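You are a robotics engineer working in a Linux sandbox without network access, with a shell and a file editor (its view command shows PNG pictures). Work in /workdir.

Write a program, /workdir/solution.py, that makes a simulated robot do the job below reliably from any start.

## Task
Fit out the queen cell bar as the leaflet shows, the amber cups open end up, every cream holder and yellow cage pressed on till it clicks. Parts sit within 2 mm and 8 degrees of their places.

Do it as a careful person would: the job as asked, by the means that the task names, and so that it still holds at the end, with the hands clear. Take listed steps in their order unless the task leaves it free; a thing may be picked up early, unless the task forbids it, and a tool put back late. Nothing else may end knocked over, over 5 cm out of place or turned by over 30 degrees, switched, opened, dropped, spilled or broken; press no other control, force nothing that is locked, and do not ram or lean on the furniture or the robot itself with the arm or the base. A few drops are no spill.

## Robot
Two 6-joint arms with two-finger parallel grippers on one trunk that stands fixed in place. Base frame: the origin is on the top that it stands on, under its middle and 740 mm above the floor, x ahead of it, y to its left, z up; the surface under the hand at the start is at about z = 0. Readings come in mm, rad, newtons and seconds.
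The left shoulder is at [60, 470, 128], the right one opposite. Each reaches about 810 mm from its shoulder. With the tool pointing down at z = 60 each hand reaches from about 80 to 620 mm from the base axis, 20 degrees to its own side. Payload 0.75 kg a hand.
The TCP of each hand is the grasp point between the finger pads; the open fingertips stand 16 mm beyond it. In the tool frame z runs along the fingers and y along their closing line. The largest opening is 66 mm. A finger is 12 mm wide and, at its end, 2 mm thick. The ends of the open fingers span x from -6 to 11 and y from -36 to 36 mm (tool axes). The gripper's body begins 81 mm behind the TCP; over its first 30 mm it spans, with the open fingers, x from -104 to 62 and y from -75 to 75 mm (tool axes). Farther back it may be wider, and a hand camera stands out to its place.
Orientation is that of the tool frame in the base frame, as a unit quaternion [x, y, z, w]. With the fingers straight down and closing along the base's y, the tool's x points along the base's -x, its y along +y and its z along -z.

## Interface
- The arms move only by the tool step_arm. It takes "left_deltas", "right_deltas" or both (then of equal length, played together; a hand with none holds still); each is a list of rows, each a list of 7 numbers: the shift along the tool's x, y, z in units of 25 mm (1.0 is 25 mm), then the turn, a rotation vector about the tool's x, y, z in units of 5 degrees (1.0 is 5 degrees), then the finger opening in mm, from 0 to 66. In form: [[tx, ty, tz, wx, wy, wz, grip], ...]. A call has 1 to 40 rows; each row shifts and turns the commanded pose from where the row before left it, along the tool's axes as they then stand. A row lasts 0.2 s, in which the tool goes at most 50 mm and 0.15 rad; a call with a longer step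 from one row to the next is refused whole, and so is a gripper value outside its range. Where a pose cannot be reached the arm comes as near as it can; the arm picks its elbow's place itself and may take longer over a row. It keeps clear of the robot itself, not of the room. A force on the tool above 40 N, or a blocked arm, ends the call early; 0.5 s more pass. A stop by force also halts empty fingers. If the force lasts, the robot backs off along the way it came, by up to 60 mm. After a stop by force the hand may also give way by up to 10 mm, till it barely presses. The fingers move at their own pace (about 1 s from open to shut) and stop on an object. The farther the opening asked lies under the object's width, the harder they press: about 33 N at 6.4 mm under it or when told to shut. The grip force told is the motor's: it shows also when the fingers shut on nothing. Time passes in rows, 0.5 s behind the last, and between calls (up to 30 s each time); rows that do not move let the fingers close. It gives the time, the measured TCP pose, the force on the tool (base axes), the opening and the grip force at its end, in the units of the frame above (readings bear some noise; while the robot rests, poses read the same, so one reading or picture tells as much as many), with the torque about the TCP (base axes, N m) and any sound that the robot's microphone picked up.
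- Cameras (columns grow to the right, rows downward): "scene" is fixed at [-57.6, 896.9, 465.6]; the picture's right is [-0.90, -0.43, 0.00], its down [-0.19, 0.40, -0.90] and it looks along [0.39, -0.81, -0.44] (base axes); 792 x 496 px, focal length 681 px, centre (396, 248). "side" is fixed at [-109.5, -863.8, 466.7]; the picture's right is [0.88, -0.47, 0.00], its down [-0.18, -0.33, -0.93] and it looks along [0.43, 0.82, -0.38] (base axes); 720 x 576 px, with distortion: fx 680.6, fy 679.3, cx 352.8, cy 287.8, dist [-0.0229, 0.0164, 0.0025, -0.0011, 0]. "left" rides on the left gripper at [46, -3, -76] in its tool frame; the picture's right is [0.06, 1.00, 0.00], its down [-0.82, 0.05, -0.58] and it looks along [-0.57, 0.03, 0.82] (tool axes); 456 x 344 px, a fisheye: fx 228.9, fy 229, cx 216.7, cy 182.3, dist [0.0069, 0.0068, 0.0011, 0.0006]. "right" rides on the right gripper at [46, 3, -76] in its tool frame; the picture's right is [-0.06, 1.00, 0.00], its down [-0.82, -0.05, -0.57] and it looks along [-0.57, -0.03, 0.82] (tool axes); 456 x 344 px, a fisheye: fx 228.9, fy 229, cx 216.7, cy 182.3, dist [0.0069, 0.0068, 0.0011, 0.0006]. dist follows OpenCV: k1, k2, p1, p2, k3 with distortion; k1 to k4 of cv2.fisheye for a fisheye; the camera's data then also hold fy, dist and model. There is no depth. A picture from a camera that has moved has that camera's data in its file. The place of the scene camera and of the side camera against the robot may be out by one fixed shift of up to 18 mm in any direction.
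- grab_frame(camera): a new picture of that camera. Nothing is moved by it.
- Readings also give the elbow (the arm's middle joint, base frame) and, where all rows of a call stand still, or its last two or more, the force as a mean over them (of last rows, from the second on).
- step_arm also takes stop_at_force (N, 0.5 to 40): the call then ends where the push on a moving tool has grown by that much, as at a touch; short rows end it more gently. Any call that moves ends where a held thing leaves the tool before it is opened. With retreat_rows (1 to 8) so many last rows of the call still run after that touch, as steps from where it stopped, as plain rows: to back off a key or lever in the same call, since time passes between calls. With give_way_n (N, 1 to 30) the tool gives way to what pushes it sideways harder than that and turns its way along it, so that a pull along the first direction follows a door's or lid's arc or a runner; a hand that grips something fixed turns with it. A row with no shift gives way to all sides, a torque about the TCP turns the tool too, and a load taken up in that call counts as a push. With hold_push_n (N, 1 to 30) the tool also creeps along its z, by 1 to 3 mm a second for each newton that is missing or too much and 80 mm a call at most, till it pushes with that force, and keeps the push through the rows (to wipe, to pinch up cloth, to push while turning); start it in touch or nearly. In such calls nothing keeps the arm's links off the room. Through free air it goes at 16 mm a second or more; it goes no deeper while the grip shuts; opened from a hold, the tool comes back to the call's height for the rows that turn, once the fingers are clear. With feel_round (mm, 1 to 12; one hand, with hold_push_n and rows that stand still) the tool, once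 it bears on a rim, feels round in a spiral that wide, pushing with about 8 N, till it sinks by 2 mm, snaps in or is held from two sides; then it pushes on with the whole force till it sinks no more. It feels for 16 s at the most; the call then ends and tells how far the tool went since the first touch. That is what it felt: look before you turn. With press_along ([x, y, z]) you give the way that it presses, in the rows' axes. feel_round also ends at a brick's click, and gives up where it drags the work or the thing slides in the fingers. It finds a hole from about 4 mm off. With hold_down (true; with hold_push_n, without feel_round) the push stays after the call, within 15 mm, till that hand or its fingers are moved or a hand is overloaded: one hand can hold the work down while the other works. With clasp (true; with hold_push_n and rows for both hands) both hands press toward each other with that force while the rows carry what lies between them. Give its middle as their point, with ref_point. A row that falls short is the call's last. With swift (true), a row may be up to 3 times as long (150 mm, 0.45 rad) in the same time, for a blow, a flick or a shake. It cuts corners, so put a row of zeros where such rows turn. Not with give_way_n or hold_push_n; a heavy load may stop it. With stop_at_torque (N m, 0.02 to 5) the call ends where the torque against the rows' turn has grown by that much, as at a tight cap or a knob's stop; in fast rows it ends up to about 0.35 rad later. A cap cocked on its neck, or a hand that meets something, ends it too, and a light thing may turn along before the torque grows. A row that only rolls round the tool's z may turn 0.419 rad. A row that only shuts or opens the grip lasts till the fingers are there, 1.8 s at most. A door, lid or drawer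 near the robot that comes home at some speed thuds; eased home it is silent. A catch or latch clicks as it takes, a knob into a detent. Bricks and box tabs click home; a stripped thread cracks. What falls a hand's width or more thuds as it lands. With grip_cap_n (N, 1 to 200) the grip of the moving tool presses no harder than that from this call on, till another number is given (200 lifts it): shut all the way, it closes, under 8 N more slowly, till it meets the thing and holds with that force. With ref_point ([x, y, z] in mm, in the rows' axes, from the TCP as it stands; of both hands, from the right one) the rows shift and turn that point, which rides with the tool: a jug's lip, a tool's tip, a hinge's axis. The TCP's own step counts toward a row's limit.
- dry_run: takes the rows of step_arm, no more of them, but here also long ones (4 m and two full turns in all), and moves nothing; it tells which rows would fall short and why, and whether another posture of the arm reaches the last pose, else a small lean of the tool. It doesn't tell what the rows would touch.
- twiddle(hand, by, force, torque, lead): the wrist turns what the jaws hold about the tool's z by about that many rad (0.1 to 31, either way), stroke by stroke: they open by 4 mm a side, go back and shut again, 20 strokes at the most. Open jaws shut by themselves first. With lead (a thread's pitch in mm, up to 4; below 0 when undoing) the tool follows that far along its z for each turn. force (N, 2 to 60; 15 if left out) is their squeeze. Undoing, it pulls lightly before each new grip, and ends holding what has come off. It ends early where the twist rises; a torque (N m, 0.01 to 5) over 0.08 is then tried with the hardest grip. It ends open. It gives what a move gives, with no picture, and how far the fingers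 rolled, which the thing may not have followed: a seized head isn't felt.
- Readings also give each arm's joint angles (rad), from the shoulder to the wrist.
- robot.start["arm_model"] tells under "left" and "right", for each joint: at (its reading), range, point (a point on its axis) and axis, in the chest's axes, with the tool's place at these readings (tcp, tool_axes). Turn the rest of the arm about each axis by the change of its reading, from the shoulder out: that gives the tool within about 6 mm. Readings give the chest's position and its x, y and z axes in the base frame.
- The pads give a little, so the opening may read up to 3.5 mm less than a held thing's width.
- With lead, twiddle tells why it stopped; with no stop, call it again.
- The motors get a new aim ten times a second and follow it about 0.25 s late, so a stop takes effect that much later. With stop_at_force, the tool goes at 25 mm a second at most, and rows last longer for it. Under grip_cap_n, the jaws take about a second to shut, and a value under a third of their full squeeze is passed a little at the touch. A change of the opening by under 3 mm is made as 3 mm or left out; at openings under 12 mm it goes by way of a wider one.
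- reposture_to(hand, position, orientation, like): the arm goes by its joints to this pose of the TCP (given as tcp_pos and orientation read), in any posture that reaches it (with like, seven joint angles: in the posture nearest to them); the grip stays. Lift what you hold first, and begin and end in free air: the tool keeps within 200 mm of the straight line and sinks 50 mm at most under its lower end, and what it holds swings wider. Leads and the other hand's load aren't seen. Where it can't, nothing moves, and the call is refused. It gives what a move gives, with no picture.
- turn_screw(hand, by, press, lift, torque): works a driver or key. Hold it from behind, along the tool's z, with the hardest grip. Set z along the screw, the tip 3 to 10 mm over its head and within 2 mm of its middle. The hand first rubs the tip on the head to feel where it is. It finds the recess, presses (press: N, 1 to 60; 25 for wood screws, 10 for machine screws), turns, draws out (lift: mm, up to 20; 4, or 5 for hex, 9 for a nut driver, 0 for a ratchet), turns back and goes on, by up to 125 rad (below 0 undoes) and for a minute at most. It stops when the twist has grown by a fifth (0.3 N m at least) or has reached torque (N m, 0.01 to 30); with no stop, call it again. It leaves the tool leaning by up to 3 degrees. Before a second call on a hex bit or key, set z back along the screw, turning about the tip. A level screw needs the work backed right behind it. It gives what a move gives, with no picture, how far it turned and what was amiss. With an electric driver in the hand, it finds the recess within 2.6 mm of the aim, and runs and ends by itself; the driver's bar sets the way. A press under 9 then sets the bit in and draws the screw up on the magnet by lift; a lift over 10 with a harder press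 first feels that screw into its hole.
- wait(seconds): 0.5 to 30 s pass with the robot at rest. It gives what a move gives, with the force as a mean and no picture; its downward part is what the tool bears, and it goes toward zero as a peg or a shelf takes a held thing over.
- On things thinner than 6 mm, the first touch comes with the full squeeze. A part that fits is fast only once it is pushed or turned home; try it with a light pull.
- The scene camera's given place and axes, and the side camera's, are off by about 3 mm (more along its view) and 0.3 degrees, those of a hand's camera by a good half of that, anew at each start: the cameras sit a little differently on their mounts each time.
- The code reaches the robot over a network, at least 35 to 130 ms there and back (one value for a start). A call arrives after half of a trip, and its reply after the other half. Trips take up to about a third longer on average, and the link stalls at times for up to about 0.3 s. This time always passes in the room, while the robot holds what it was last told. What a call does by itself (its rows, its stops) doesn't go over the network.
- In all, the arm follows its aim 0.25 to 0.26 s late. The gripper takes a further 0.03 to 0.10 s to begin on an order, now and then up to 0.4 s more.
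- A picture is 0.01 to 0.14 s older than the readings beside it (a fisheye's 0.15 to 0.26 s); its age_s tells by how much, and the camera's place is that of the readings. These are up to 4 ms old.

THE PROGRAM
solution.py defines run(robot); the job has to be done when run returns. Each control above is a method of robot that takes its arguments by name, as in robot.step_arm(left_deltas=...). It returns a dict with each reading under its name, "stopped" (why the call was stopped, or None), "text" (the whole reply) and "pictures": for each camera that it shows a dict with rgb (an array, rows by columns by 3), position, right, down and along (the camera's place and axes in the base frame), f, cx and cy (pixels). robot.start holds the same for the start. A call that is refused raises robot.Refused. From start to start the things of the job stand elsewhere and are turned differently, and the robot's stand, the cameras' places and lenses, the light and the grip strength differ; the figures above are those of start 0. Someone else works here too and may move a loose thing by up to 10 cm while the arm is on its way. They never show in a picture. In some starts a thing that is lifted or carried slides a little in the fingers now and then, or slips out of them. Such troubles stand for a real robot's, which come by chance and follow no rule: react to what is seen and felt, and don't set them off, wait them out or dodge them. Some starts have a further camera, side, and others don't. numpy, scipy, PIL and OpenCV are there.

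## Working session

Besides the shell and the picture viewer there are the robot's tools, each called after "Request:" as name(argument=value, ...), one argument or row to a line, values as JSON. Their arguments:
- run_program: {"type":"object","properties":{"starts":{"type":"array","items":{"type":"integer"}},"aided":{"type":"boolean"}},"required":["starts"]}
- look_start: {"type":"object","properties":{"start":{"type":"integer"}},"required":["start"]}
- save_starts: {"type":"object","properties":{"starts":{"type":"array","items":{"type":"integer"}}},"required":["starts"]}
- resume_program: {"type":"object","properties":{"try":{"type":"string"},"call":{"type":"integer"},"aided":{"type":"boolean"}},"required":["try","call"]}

Start 0 reads:
t: 0.0
left_tcp_pos: [296.7, 295.4, 280.0]
left_orientation: [0.002, 1.0, 0.006, -0.008]
left_ft_force: [-0.7, -0.3, 0.4]
left_moment: [-0.04, 0.0, 0.02]
left_opening: 66.0
left_grasp_force: 0.0
left_joint angles: [0.635, -0.192, 0.0, 1.609, 0.0, 1.744, 0.632]
left_elbow: [60.9, 469.0, 434.0]
right_tcp_pos: [349.4, -41.1, 221.7]
right_orientation: [-0.005, 1.0, -0.009, -0.006]
right_ft_force: [-0.2, -1.0, -1.1]
right_moment: [0.03, -0.01, 0.02]
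right_opening: 66.0
right_grasp_force: 0.1
right_joint angles: [0.977, 0.707, 0.0, 0.51, 0.002, 1.946, 0.967]
right_elbow: [193.9, -270.8, 317.0]
chest position: [0.1, 0.1, 127.9]
chest axes: [[1.0, 0.0, 0.0], [0.0, 1.0, 0.0], [0.0, 0.0, 1.0]]
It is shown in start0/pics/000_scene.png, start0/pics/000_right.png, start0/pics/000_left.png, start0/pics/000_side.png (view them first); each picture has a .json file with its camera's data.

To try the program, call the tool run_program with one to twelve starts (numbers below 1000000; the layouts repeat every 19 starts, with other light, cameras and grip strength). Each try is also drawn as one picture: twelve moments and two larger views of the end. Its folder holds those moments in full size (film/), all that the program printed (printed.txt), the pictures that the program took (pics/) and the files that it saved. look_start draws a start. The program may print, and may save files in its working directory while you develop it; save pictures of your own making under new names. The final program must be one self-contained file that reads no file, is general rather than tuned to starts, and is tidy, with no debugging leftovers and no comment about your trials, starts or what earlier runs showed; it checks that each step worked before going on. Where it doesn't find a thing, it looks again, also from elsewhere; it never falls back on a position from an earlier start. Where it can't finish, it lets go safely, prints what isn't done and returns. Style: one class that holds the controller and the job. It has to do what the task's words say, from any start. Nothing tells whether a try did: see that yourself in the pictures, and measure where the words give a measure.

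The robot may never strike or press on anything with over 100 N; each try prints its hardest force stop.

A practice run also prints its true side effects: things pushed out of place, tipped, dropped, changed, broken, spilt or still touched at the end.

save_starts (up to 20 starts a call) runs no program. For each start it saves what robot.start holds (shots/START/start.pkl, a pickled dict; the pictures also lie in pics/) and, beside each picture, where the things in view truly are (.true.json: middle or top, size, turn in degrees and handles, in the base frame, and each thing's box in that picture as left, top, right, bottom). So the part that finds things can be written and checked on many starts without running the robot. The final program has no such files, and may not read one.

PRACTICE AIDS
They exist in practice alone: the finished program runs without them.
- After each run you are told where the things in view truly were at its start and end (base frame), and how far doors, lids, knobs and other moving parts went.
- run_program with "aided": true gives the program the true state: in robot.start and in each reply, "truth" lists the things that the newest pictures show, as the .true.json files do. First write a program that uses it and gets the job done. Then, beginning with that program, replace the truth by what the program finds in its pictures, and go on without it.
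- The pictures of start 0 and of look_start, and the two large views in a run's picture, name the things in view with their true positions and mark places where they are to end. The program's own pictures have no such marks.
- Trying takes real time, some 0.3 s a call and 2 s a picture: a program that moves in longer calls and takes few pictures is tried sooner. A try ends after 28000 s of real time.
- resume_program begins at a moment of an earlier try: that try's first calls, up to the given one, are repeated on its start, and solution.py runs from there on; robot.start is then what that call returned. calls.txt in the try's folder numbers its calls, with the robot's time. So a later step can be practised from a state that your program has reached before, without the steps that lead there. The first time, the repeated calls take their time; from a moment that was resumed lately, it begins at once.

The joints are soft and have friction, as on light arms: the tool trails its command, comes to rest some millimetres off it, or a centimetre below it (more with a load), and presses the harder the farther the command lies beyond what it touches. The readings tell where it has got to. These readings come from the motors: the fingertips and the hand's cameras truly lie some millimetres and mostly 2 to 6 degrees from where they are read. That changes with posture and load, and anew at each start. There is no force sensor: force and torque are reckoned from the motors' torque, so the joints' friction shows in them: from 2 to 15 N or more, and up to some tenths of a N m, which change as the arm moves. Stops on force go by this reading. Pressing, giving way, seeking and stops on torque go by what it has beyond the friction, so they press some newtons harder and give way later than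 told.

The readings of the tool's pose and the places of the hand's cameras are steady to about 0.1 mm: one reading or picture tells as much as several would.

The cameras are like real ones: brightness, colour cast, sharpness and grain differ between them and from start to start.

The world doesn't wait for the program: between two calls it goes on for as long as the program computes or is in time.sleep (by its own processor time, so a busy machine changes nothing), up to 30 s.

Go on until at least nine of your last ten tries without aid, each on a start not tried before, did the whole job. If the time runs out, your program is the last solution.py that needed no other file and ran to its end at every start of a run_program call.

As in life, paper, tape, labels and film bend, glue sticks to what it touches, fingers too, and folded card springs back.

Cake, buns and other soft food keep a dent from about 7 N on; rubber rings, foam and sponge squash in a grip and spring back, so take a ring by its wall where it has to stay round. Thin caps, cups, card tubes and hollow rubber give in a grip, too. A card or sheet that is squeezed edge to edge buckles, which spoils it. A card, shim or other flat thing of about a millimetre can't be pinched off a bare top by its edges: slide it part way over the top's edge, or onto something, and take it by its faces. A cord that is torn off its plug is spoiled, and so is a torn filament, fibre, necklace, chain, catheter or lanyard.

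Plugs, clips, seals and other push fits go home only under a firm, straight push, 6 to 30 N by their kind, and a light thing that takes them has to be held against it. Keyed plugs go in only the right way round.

```bash
cd /workdir && ls -laR . | head -50 && nproc && free -g && python3 -V && python3 -c "import numpy, scipy, cv2, PIL; print(numpy.__version__, scipy.__version__, cv2.__version__, PIL.__version__)"; pip list 2>/dev/null
```

```text
.:
total 16
drwxr-xr-x  4 agent agent 4096 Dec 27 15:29 .
drwxr-xr-x 22 root  root  4096 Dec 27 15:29 ..
drwxr-xr-x  2 agent agent 4096 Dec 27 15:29 pics
drwxr-xr-x  3 agent agent 4096 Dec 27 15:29 start0

./pics:
total 8
drwxr-xr-x 2 agent agent 4096 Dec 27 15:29 .
drwxr-xr-x 4 agent agent 4096 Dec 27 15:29 ..

./start0:
total 12
drwxr-xr-x 3 agent agent 4096 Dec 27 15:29 .
drwxr-xr-x 4 agent agent 4096 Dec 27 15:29 ..
drwxr-xr-x 2 agent agent 4096 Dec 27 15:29 pics

./start0/pics:
total 1748
drwxr-xr-x 2 agent agent   4096 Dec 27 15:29 .
drwxr-xr-x 3 agent agent   4096 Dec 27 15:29 ..
-rw-r--r-- 1 agent agent    269 Jan  1  1970 000_left.json
-rw-r--r-- 1 agent agent 226323 Jan  1  1970 000_left.png
-rw-r--r-- 1 agent agent    272 Jan  1  1970 000_right.json
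-rw-r--r-- 1 agent agent 209544 Jan  1  1970 000_right.png
-rw-r--r-- 1 agent agent    196 Jan  1  1970 000_scene.json
-rw-r--r-- 1 agent agent 650932 Jan  1  1970 000_scene.png
-rw-r--r-- 1 agent agent    276 Jan  1  1970 000_side.json
-rw-r--r-- 1 agent agent 669826 Jan  1  1970 000_side.png
2
               total        used        free      shared  buff/cache   available
Mem:               3           0           3           0           0           3
Swap:              0           0           0
Python 3.13.15
2.3.5 1.16.1 4.12.0 12.3.0
```

View /workdir/start0/pics/000_scene.png

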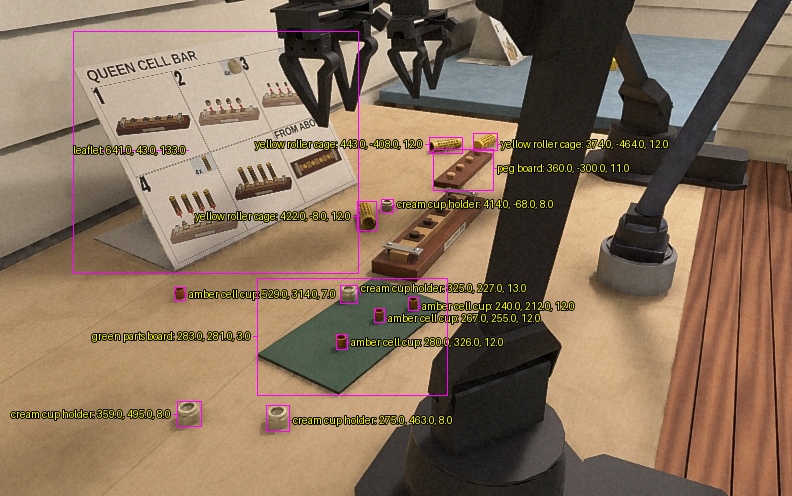

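View /workdir/start0/pics/000_right.png

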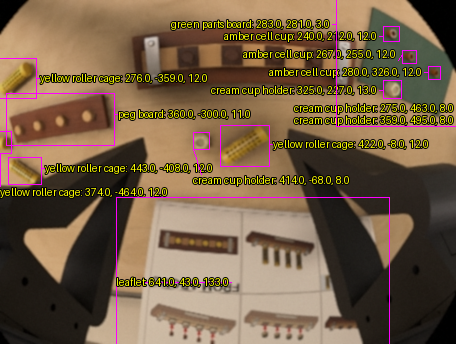

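View /workdir/start0/pics/000_left.png

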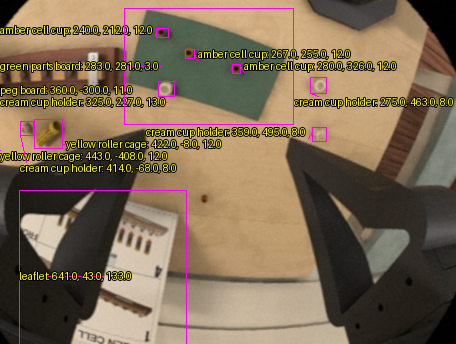

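View /workdir/start0/pics/000_side.png

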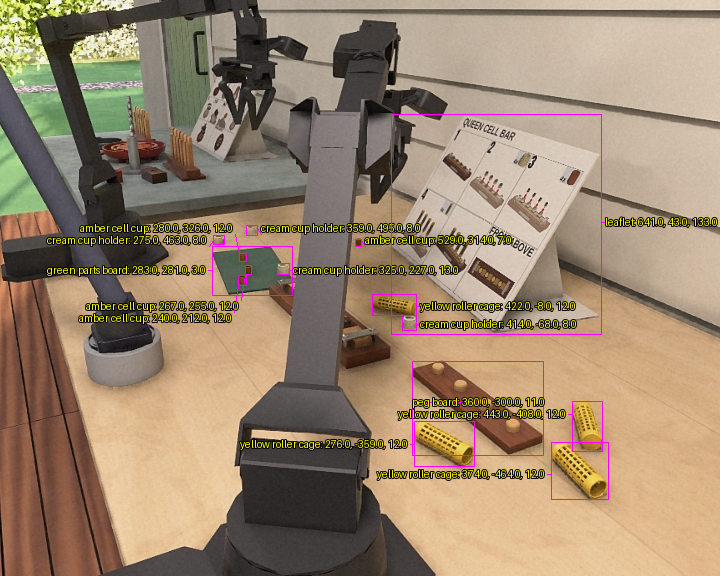

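Request:
save_starts(
  starts=[0,1,2,3,4,5,6,7,8,9,10,11,12,13,14,15,16,17,18],
)

```text
shots/0: start.pkl, pics/000_scene.true.json, pics/000_right.true.json, pics/000_left.true.json, pics/000_side.true.json
shots/1: start.pkl, pics/000_scene.true.json, pics/000_right.true.json, pics/000_left.true.json, pics/000_side.true.json
shots/2: start.pkl, pics/000_scene.true.json, pics/000_right.true.json, pics/000_left.true.json, pics/000_side.true.json
shots/3: start.pkl, pics/000_scene.true.json, pics/000_right.true.json, pics/000_left.true.json, pics/000_side.true.json
shots/4: start.pkl, pics/000_scene.true.json, pics/000_right.true.json, pics/000_left.true.json, pics/000_side.true.json
shots/5: start.pkl, pics/000_scene.true.json, pics/000_right.true.json, pics/000_left.true.json, pics/000_side.true.json
shots/6: start.pkl, pics/000_scene.true.json, pics/000_right.true.json, pics/000_left.true.json, pics/000_side.true.json
shots/7: start.pkl, pics/000_scene.true.json, pics/000_right.true.json, pics/000_left.true.json, pics/000_side.true.json
shots/8: start.pkl, pics/000_scene.true.json, pics/000_right.true.json, pics/000_left.true.json, pics/000_side.true.json
shots/9: start.pkl, pics/000_scene.true.json, pics/000_right.true.json, pics/000_left.true.json, pics/000_side.true.json
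shots/10: start.pkl, pics/000_scene.true.json, pics/000_right.true.json, pics/000_left.true.json, pics/000_side.true.json
shots/11: start.pkl, pics/000_scene.true.json, pics/000_right.true.json, pics/000_left.true.json, pics/000_side.true.json
shots/12: start.pkl, pics/000_scene.true.json, pics/000_right.true.json, pics/000_left.true.json, pics/000_side.true.json
shots/13: start.pkl, pics/000_scene.true.json, pics/000_right.true.json, pics/000_left.true.json, pics/000_side.true.json
shots/14: start.pkl, pics/000_scene.true.json, pics/000_right.true.json, pics/000_left.true.json, pics/000_side.true.json
shots/15: start.pkl, pics/000_scene.true.json, pics/000_right.true.json, pics/000_left.true.json, pics/000_side.true.json
shots/16: start.pkl, pics/000_scene.true.json, pics/000_right.true.json, pics/000_left.true.json, pics/000_side.true.json
shots/17: start.pkl, pics/000_scene.true.json, pics/000_right.true.json, pics/000_left.true.json, pics/000_side.true.json
shots/18: start.pkl, pics/000_scene.true.json, pics/000_right.true.json, pics/000_left.true.json, pics/000_side.true.json
```

```bash
cd /workdir && cat start0/pics/*.json; ls -R shots | head -40
```

```text
{"position": [250.7, 292.6, 357.5], "right": [-0.0557, 0.9984, 0.0118], "down": [0.8257, 0.0394, 0.5627], "along": [0.5613, 0.041, -0.8266], "f": 228.9, "cx": 216.7, "cy": 182.3, "fy": 229.0, "dist": [0.0069, 0.0068, 0.0011, 0.0006], "model": "fisheye", "age_s": 0.226}{"position": [304.1, -37.5, 298.9], "right": [0.0509, 0.9985, -0.0193], "down": [0.8247, -0.0312, 0.5647], "along": [0.5632, -0.0447, -0.8251], "f": 228.9, "cx": 216.7, "cy": 182.3, "fy": 229.0, "dist": [0.0069, 0.0068, 0.0011, 0.0006], "model": "fisheye", "age_s": 0.185}{"position": [-57.6, 896.9, 465.6], "right": [-0.9026, -0.4306, 0.0], "down":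 [-0.1893, 0.3969, -0.8981], "along": [0.3867, -0.8106, -0.4397], "f": 681.4, "cx": 396.0, "cy": 248.0, "age_s": 0.082}{"position": [-109.5, -863.8, 466.7], "right": [0.8842, -0.4671, 0.0], "down": [-0.1763, -0.3336, -0.9261], "along": [0.4326, 0.8188, -0.3773], "f": 680.6, "cx": 352.8, "cy": 287.8, "fy": 679.3, "dist": [-0.0229, 0.0164, 0.0025, -0.0011, 0], "model": "radial", "age_s": 0.061}shots:
0
1
10
11
12
13
14
15
16
17
18
2
3
4
5
6
7
8
9

shots/0:
pics
start.pkl

shots/0/pics:
000_left.json
000_left.png
000_left.true.json
000_right.json
000_right.png
000_right.true.json
000_scene.json
000_scene.png
000_scene.true.json
000_side.json
000_side.png
000_side.true.json

shots/1:
```

```bash
cd /workdir && cat shots/0/pics/000_scene.true.json; echo; echo; cat shots/0/pics/000_right.true.json; echo; python3 -c "
import pickle
s=pickle.load(open('shots/0/start.pkl','rb'))
for k,v in s.items():
    if k=='pictures':
        for c,p in v.items(): print(c,{a:(b if a!='rgb' else b.shape) for a,b in p.items()})
    else: print(k,':',v)
"
```

```text
{"time_s": 0.0, "things": [{"name": "amber cell cup", "centre": [529.0, 314.0, 7.0], "size": [12.0, 12.0, 13.0], "yaw": -157.0, "tilt": 0, "foot_top_z": [0.0, 13.0], "box": [174, 287, 185, 300]}, {"name": "amber cell cup", "centre": [280.0, 326.0, 12.0], "size": [12.0, 12.0, 13.0], "yaw": -144.0, "tilt": 0, "foot_top_z": [5.0, 18.0], "box": [336, 334, 347, 349]}, {"name": "amber cell cup", "centre": [267.0, 255.0, 12.0], "size": [12.0, 12.0, 13.0], "yaw": -161.0, "tilt": 0, "foot_top_z": [5.0, 18.0], "box": [374, 308, 384, 322]}, {"name": "amber cell cup", "centre": [240.0, 212.0, 12.0], "size": [12.0, 12.0, 13.0], "yaw": -100.0, "tilt": 0, "foot_top_z": [5.0, 18.0], "box": [408, 297, 418, 310]}, {"name": "cream cup holder", "centre":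 [359.0, 495.0, 8.0], "size": [22.0, 22.0, 16.0], "yaw": -147.0, "tilt": 0, "foot_top_z": [0.0, 16.0], "box": [177, 401, 201, 426]}, {"name": "yellow roller cage", "centre": [276.0, -359.0, 12.0], "size": [23.0, 23.0, 68.0], "yaw": 105.0, "tilt": 90, "foot_top_z": [0.0, 23.0]}, {"name": "cream cup holder", "centre": [275.0, 463.0, 8.0], "size": [22.0, 22.0, 16.0], "yaw": -74.0, "tilt": 0, "foot_top_z": [0.0, 16.0], "box": [266, 405, 289, 431]}, {"name": "yellow roller cage", "centre": [422.0, -8.0, 12.0], "size": [23.0, 23.0, 68.0], "yaw": -56.0, "tilt": 90, "foot_top_z": [0.0, 23.0], "box": [357, 201, 376, 230]}, {"name": "cream cup holder", "centre": [325.0, 227.0, 13.0], "size": [22.0, 22.0, 16.0], "yaw": 38.0, "tilt": 0, "foot_top_z": [5.0, 21.0], "box": [340, 285, 357, 303]}, {"name": "yellow roller cage", "centre": [443.0, -408.0, 12.0], "size": [23.0, 23.0, 68.0], "yaw": 53.0, "tilt": 90, "foot_top_z": [0.0, 23.0], "box": [429, 137, 462, 153]}, {"name": "cream cup holder", "centre": [414.0, -68.0, 8.0], "size": [22.0, 22.0, 16.0], "yaw": 120.0, "tilt": 0, "foot_top_z": [0.0, 16.0], "box": [381, 199, 393, 212]}, {"name": "yellow roller cage", "centre": [374.0, -464.0, 12.0], "size": [23.0, 23.0, 68.0], "yaw": -100.0, "tilt": 90, "foot_top_z": [0.0, 23.0], "box": [473, 133, 497, 150]}, {"name": "green parts board", "centre": [283.0, 281.0, 3.0], "size": [220.0, 120.0, 5.0], "yaw": -100.0, "tilt": 0, "foot_top_z": [0.0, 5.0], "box": [257, 278, 447, 395]}, {"name": "leaflet", "centre": [641.0, 43.0, 133.0], "size": [420.0, 193.0, 265.0], "yaw": -99.0, "tilt": 0, "foot_top_z": [0.0, 265.0], "box": [73, 31, 358, 273]}, {"name": "peg board", "centre": [360.0, -300.0, 11.0], "size": [200.0, 50.0, 22.0], "yaw": -90.0, "tilt": 0, "foot_top_z": [0.0, 22.0], "box": [433, 149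, 493, 190]}]}

{"time_s": 0.0, "things": [{"name": "amber cell cup", "centre": [529.0, 314.0, 7.0], "size": [12.0, 12.0, 13.0], "yaw": -157.0, "tilt": 0, "foot_top_z": [0.0, 13.0]}, {"name": "amber cell cup", "centre": [280.0, 326.0, 12.0], "size": [12.0, 12.0, 13.0], "yaw": -144.0, "tilt": 0, "foot_top_z": [5.0, 18.0], "box": [428, 66, 440, 79]}, {"name": "amber cell cup", "centre": [267.0, 255.0, 12.0], "size": [12.0, 12.0, 13.0], "yaw": -161.0, "tilt": 0, "foot_top_z": [5.0, 18.0], "box": [402, 50, 416, 63]}, {"name": "amber cell cup", "centre": [240.0, 212.0, 12.0], "size": [12.0, 12.0, 13.0], "yaw": -100.0, "tilt": 0, "foot_top_z": [5.0, 18.0], "box": [383, 26, 399, 41]}, {"name": "cream cup holder", "centre": [359.0, 495.0, 8.0], "size": [22.0, 22.0, 16.0], "yaw": -147.0, "tilt": 0, "foot_top_z": [0.0, 16.0], "box": [460, 116, 472, 130]}, {"name": "yellow roller cage", "centre": [276.0, -359.0, 12.0], "size": [23.0, 23.0, 68.0], "yaw": 105.0, "tilt": 90, "foot_top_z": [0.0, 23.0], "box": [-3, 58, 36, 98]}, {"name": "cream cup holder", "centre": [275.0, 463.0, 8.0], "size": [22.0, 22.0, 16.0], "yaw": -74.0, "tilt": 0, "foot_top_z": [0.0, 16.0], "box": [461, 74, 473, 92]}, {"name": "yellow roller cage", "centre": [422.0, -8.0, 12.0], "size": [23.0, 23.0, 68.0], "yaw": -56.0, "tilt": 90, "foot_top_z": [0.0, 23.0], "box": [220, 125, 269, 166]}, {"name": "cream cup holder", "centre": [325.0, 227.0, 13.0], "size": [22.0, 22.0, 16.0], "yaw": 38.0, "tilt": 0, "foot_top_z": [5.0, 21.0], "box": [383, 80, 401, 98]}, {"name": "yellow roller cage", "centre": [443.0, -408.0, 12.0], "size": [23.0, 23.0, 68.0], "yaw": 53.0, "tilt": 90, "foot_top_z": [0.0, 23.0], "box": [8, 157, 41, 184]}, {"name": "cream cup holder", "centre": [414.0, -68.0, 8.0], "size": [22.0, 22.0, 16.0], "yaw":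 120.0, "tilt": 0, "foot_top_z": [0.0, 16.0], "box": [193, 132, 209, 149]}, {"name": "yellow roller cage", "centre": [374.0, -464.0, 12.0], "size": [23.0, 23.0, 68.0], "yaw": -100.0, "tilt": 90, "foot_top_z": [0.0, 23.0], "box": [-19, 131, 11, 153]}, {"name": "green parts board", "centre": [283.0, 281.0, 3.0], "size": [220.0, 120.0, 5.0], "yaw": -100.0, "tilt": 0, "foot_top_z": [0.0, 5.0], "box": [336, -4, 469, 126]}, {"name": "leaflet", "centre": [641.0, 43.0, 133.0], "size": [420.0, 193.0, 265.0], "yaw": -99.0, "tilt": 0, "foot_top_z": [0.0, 265.0], "box": [116, 197, 389, 364]}, {"name": "peg board", "centre": [360.0, -300.0, 11.0], "size": [200.0, 50.0, 22.0], "yaw": -90.0, "tilt": 0, "foot_top_z": [0.0, 22.0], "box": [6, 93, 114, 145]}]}
stopped : None
text : t: 0.0
left_tcp_pos: [296.7, 295.4, 280.0]
left_orientation: [0.002, 1.0, 0.006, -0.008]
left_ft_force: [-0.7, -0.3, 0.4]
left_moment: [-0.04, 0.0, 0.02]
left_opening: 66.0
left_grasp_force: 0.0
left_joint angles: [0.635, -0.192, 0.0, 1.609, 0.0, 1.744, 0.632]
left_elbow: [60.9, 469.0, 434.0]
right_tcp_pos: [349.4, -41.1, 221.7]
right_orientation: [-0.005, 1.0, -0.009, -0.006]
right_ft_force: [-0.2, -1.0, -1.1]
right_moment: [0.03, -0.01, 0.02]
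right_opening: 66.0
right_grasp_force: 0.1
right_joint angles: [0.977, 0.707, 0.0, 0.51, 0.002, 1.946, 0.967]
right_elbow: [193.9, -270.8, 317.0]
chest position: [0.1, 0.1, 127.9]
chest axes: [[1.0, 0.0, 0.0], [0.0, 1.0, 0.0], [0.0, 0.0, 1.0]]
t : 0.0
left_tcp_pos : [296.7, 295.4, 280.0]
left_orientation : [0.002, 1.0, 0.006, -0.008]
left_ft_force : [-0.7, -0.3, 0.4]
left_moment : [-0.04, 0.0, 0.02]
left_opening : 66.0
left_grasp_force : 0.0
left_joint angles : [0.635, -0.192, 0.0, 1.609, 0.0, 1.744, 0.632]
left_elbow : [60.9, 469.0, 434.0]
right_tcp_pos : [349.4, -41.1, 221.7]
right_orientation : [-0.005, 1.0, -0.009, -0.006]
right_ft_force : [-0.2, -1.0, -1.1]
right_moment : [0.03, -0.01, 0.02]
right_opening : 66.0
right_grasp_force : 0.1
right_joint angles : [0.977, 0.707, 0.0, 0.51, 0.002, 1.946, 0.967]
right_elbow : [193.9, -270.8, 317.0]
chest position : [0.1, 0.1, 127.9]
chest axes : [[1.0, 0.0, 0.0], [0.0, 1.0, 0.0], [0.0, 0.0, 1.0]]
scene {'position': array([-57.6, 896.9, 465.6]), 'right': array([-0.9026, -0.4306,  0.    ]), 'down': array([-0.1893,  0.3969, -0.8981]), 'along': array([ 0.3867, -0.8106, -0.4397]), 'f': 681.4, 'cx': 396.0, 'cy': 248.0, 'age_s': 0.082, 'rgb': (496, 792, 3)}
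right {'position': array([304.1, -37.5, 298.9]), 'right': array([ 0.0509,  0.9985, -0.0193]), 'down': array([ 0.8247, -0.0312,  0.5647]), 'along': array([ 0.5632, -0.0447, -0.8251]), 'f': 228.9, 'cx': 216.7, 'cy': 182.3, 'fy': 229.0, 'dist': array([0.0069, 0.0068, 0.0011, 0.0006]), 'model': 'fisheye', 'age_s': 0.185, 'rgb': (344, 456, 3)}
left {'position': array([250.7, 292.6, 357.5]), 'right': array([-0.0557,  0.9984,  0.0118]), 'down': array([0.8257, 0.0394, 0.5627]), 'along': array([ 0.5613,  0.041 , -0.8266]), 'f': 228.9, 'cx': 216.7, 'cy': 182.3, 'fy': 229.0, 'dist': array([0.0069, 0.0068, 0.0011, 0.0006]), 'model': 'fisheye', 'age_s': 0.226, 'rgb': (344, 456, 3)}
side {'position': array([-109.5, -863.8,  466.7]), 'right': array([ 0.8842, -0.4671,  0.    ]), 'down': array([-0.1763, -0.3336, -0.9261]), 'along': array([ 0.4326,  0.8188, -0.3773]), 'f': 680.6, 'cx': 352.8, 'cy': 287.8, 'fy': 679.3, 'dist': array([-0.0229,  0.0164,  0.0025, -0.0011,  0.    ]), 'model': 'radial', 'age_s': 0.061, 'rgb': (576, 720, 3)}
arm_model : {'left': {'at': [0.63565, -0.19111, 0.0, 1.60884, -0.00035, 1.74376, 0.63181], 'range': [[-3.05433, 3.05433], [-1.81514, 1.22173], [0.0, 0.0], [0.03491, 3.10669], [-3.05433, 3.05433], [-1.8326, 2.19911], [-3.05433, 3.05433]], 'point': [[60.0, 470.0, -48.0], [60.0, 470.0, 0.0], [60.0, 470.0, 0.0], [61.2, 469.1, 305.9], [220.2, 351.8, 336.4], [299.8, 293.1, 351.7], [298.1, 294.4, 246.9]], 'axis': [[0.0, 0.0, -1.0], [0.5937, 0.8047, 0.0], [0.0, 0.0, 0.0], [0.5937, 0.8047, 0.0], [-0.7953, 0.5867, -0.1526], [0.5936, 0.8047, 0.0004], [0.0157, -0.0121, 0.9998]], 'slides': [False, False, False, False, False, False, False], 'tcp': [296.7, 295.5, 152.0], 'tool_axes': [[-0.9999, 0.0028, 0.0149], [0.003, 0.9999, 0.012], [-0.0149, 0.0121, -0.9998]]}, 'right':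 {'at': [0.97738, 0.70721, 0.0, 0.50981, 0.00122, 1.94639, 0.96726], 'range': [[-3.05433, 3.05433], [-1.81514, 1.22173], [0.0, 0.0], [0.03491, 3.10669], [-3.05433, 3.05433], [-1.8326, 2.19911], [-3.05433, 3.05433]], 'point': [[60.0, -470.0, -48.0], [60.0, -470.0, 0.0], [60.0, -470.0, 0.0], [194.3, -270.9, 189.4], [299.2, -115.4, 258.7], [351.7, -37.6, 293.4], [350.3, -39.4, 188.7]], 'axis': [[0.0, 0.0, 1.0], [-0.829, 0.5592, 0.0], [0.0, 0.0, 0.0], [-0.829, 0.5592, 0.0], [0.5245, 0.7777, 0.3465], [-0.8293, 0.5588, 0.0012], [-0.0131, -0.0173, -0.9998]], 'slides': [False, False, False, False, False, False, False], 'tcp': [349.1, -41.0, 93.7], 'tool_axes': [[-0.9999, -0.0097, 0.0125], [-0.0099, 0.9998, -0.0172], [-0.0124, -0.0173, -0.9998]]}}
```

View /workdir/shots/0/pics/000_scene.png

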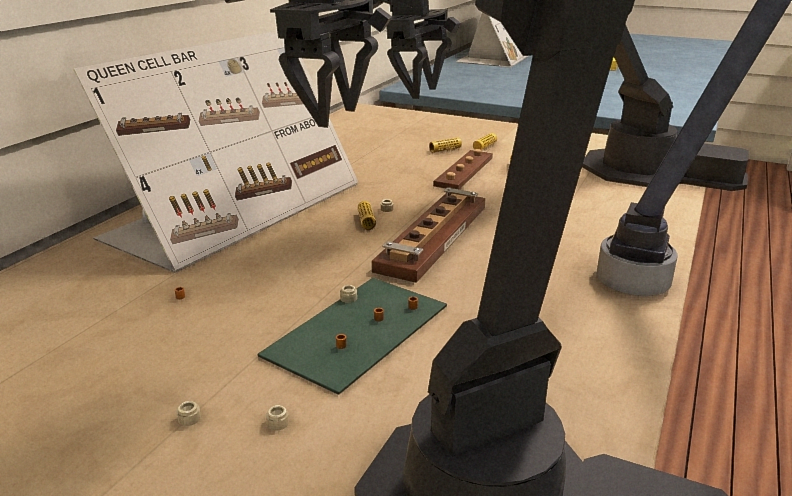

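```bash
cd /workdir && mkdir -p v && cat > mont.py <<'E'
import sys
from PIL import Image, ImageDraw
def mont(files,out,cols,scale=1.0,labels=None):
    ims=[Image.open(f).convert('RGB') if isinstance(f,str) else f for f in files]
    ims=[i.resize((int(i.width*scale),int(i.height*scale)),Image.LANCZOS) for i in ims]
    w=max(i.width for i in ims);h=max(i.height for i in ims)
    rows=(len(ims)+cols-1)//cols
    M=Image.new('RGB',(w*cols,h*rows))
    d=ImageDraw.Draw(M)
    for k,i in enumerate(ims):
        M.paste(i,((k%cols)*w,(k//cols)*h))
        d.text(((k%cols)*w+3,(k//cols)*h+3),str(labels[k] if labels else (files[k] if isinstance(files[k],str) else k)),fill=(0,255,255))
    M.save(out)
if __name__=='__main__':
    mont(sys.argv[4:],sys.argv[1],int(sys.argv[2]),float(sys.argv[3]))
E
python3 mont.py v/a.png 2 1 shots/{1,2,3,4,5,6}/pics/000_scene.png
python3 mont.py v/b.png 2 1 shots/{7,8,9,10,11,12}/pics/000_scene.png
python3 mont.py v/c.png 2 1 shots/{13,14,15,16,17,18}/pics/000_scene.png
python3 -c "
from PIL import Image
i=Image.open('shots/0/pics/000_scene.png').crop((70,30,500,300)).resize((1720,1080),Image.LANCZOS);i.save('v/z.png')"
```

```text
(no output)
```

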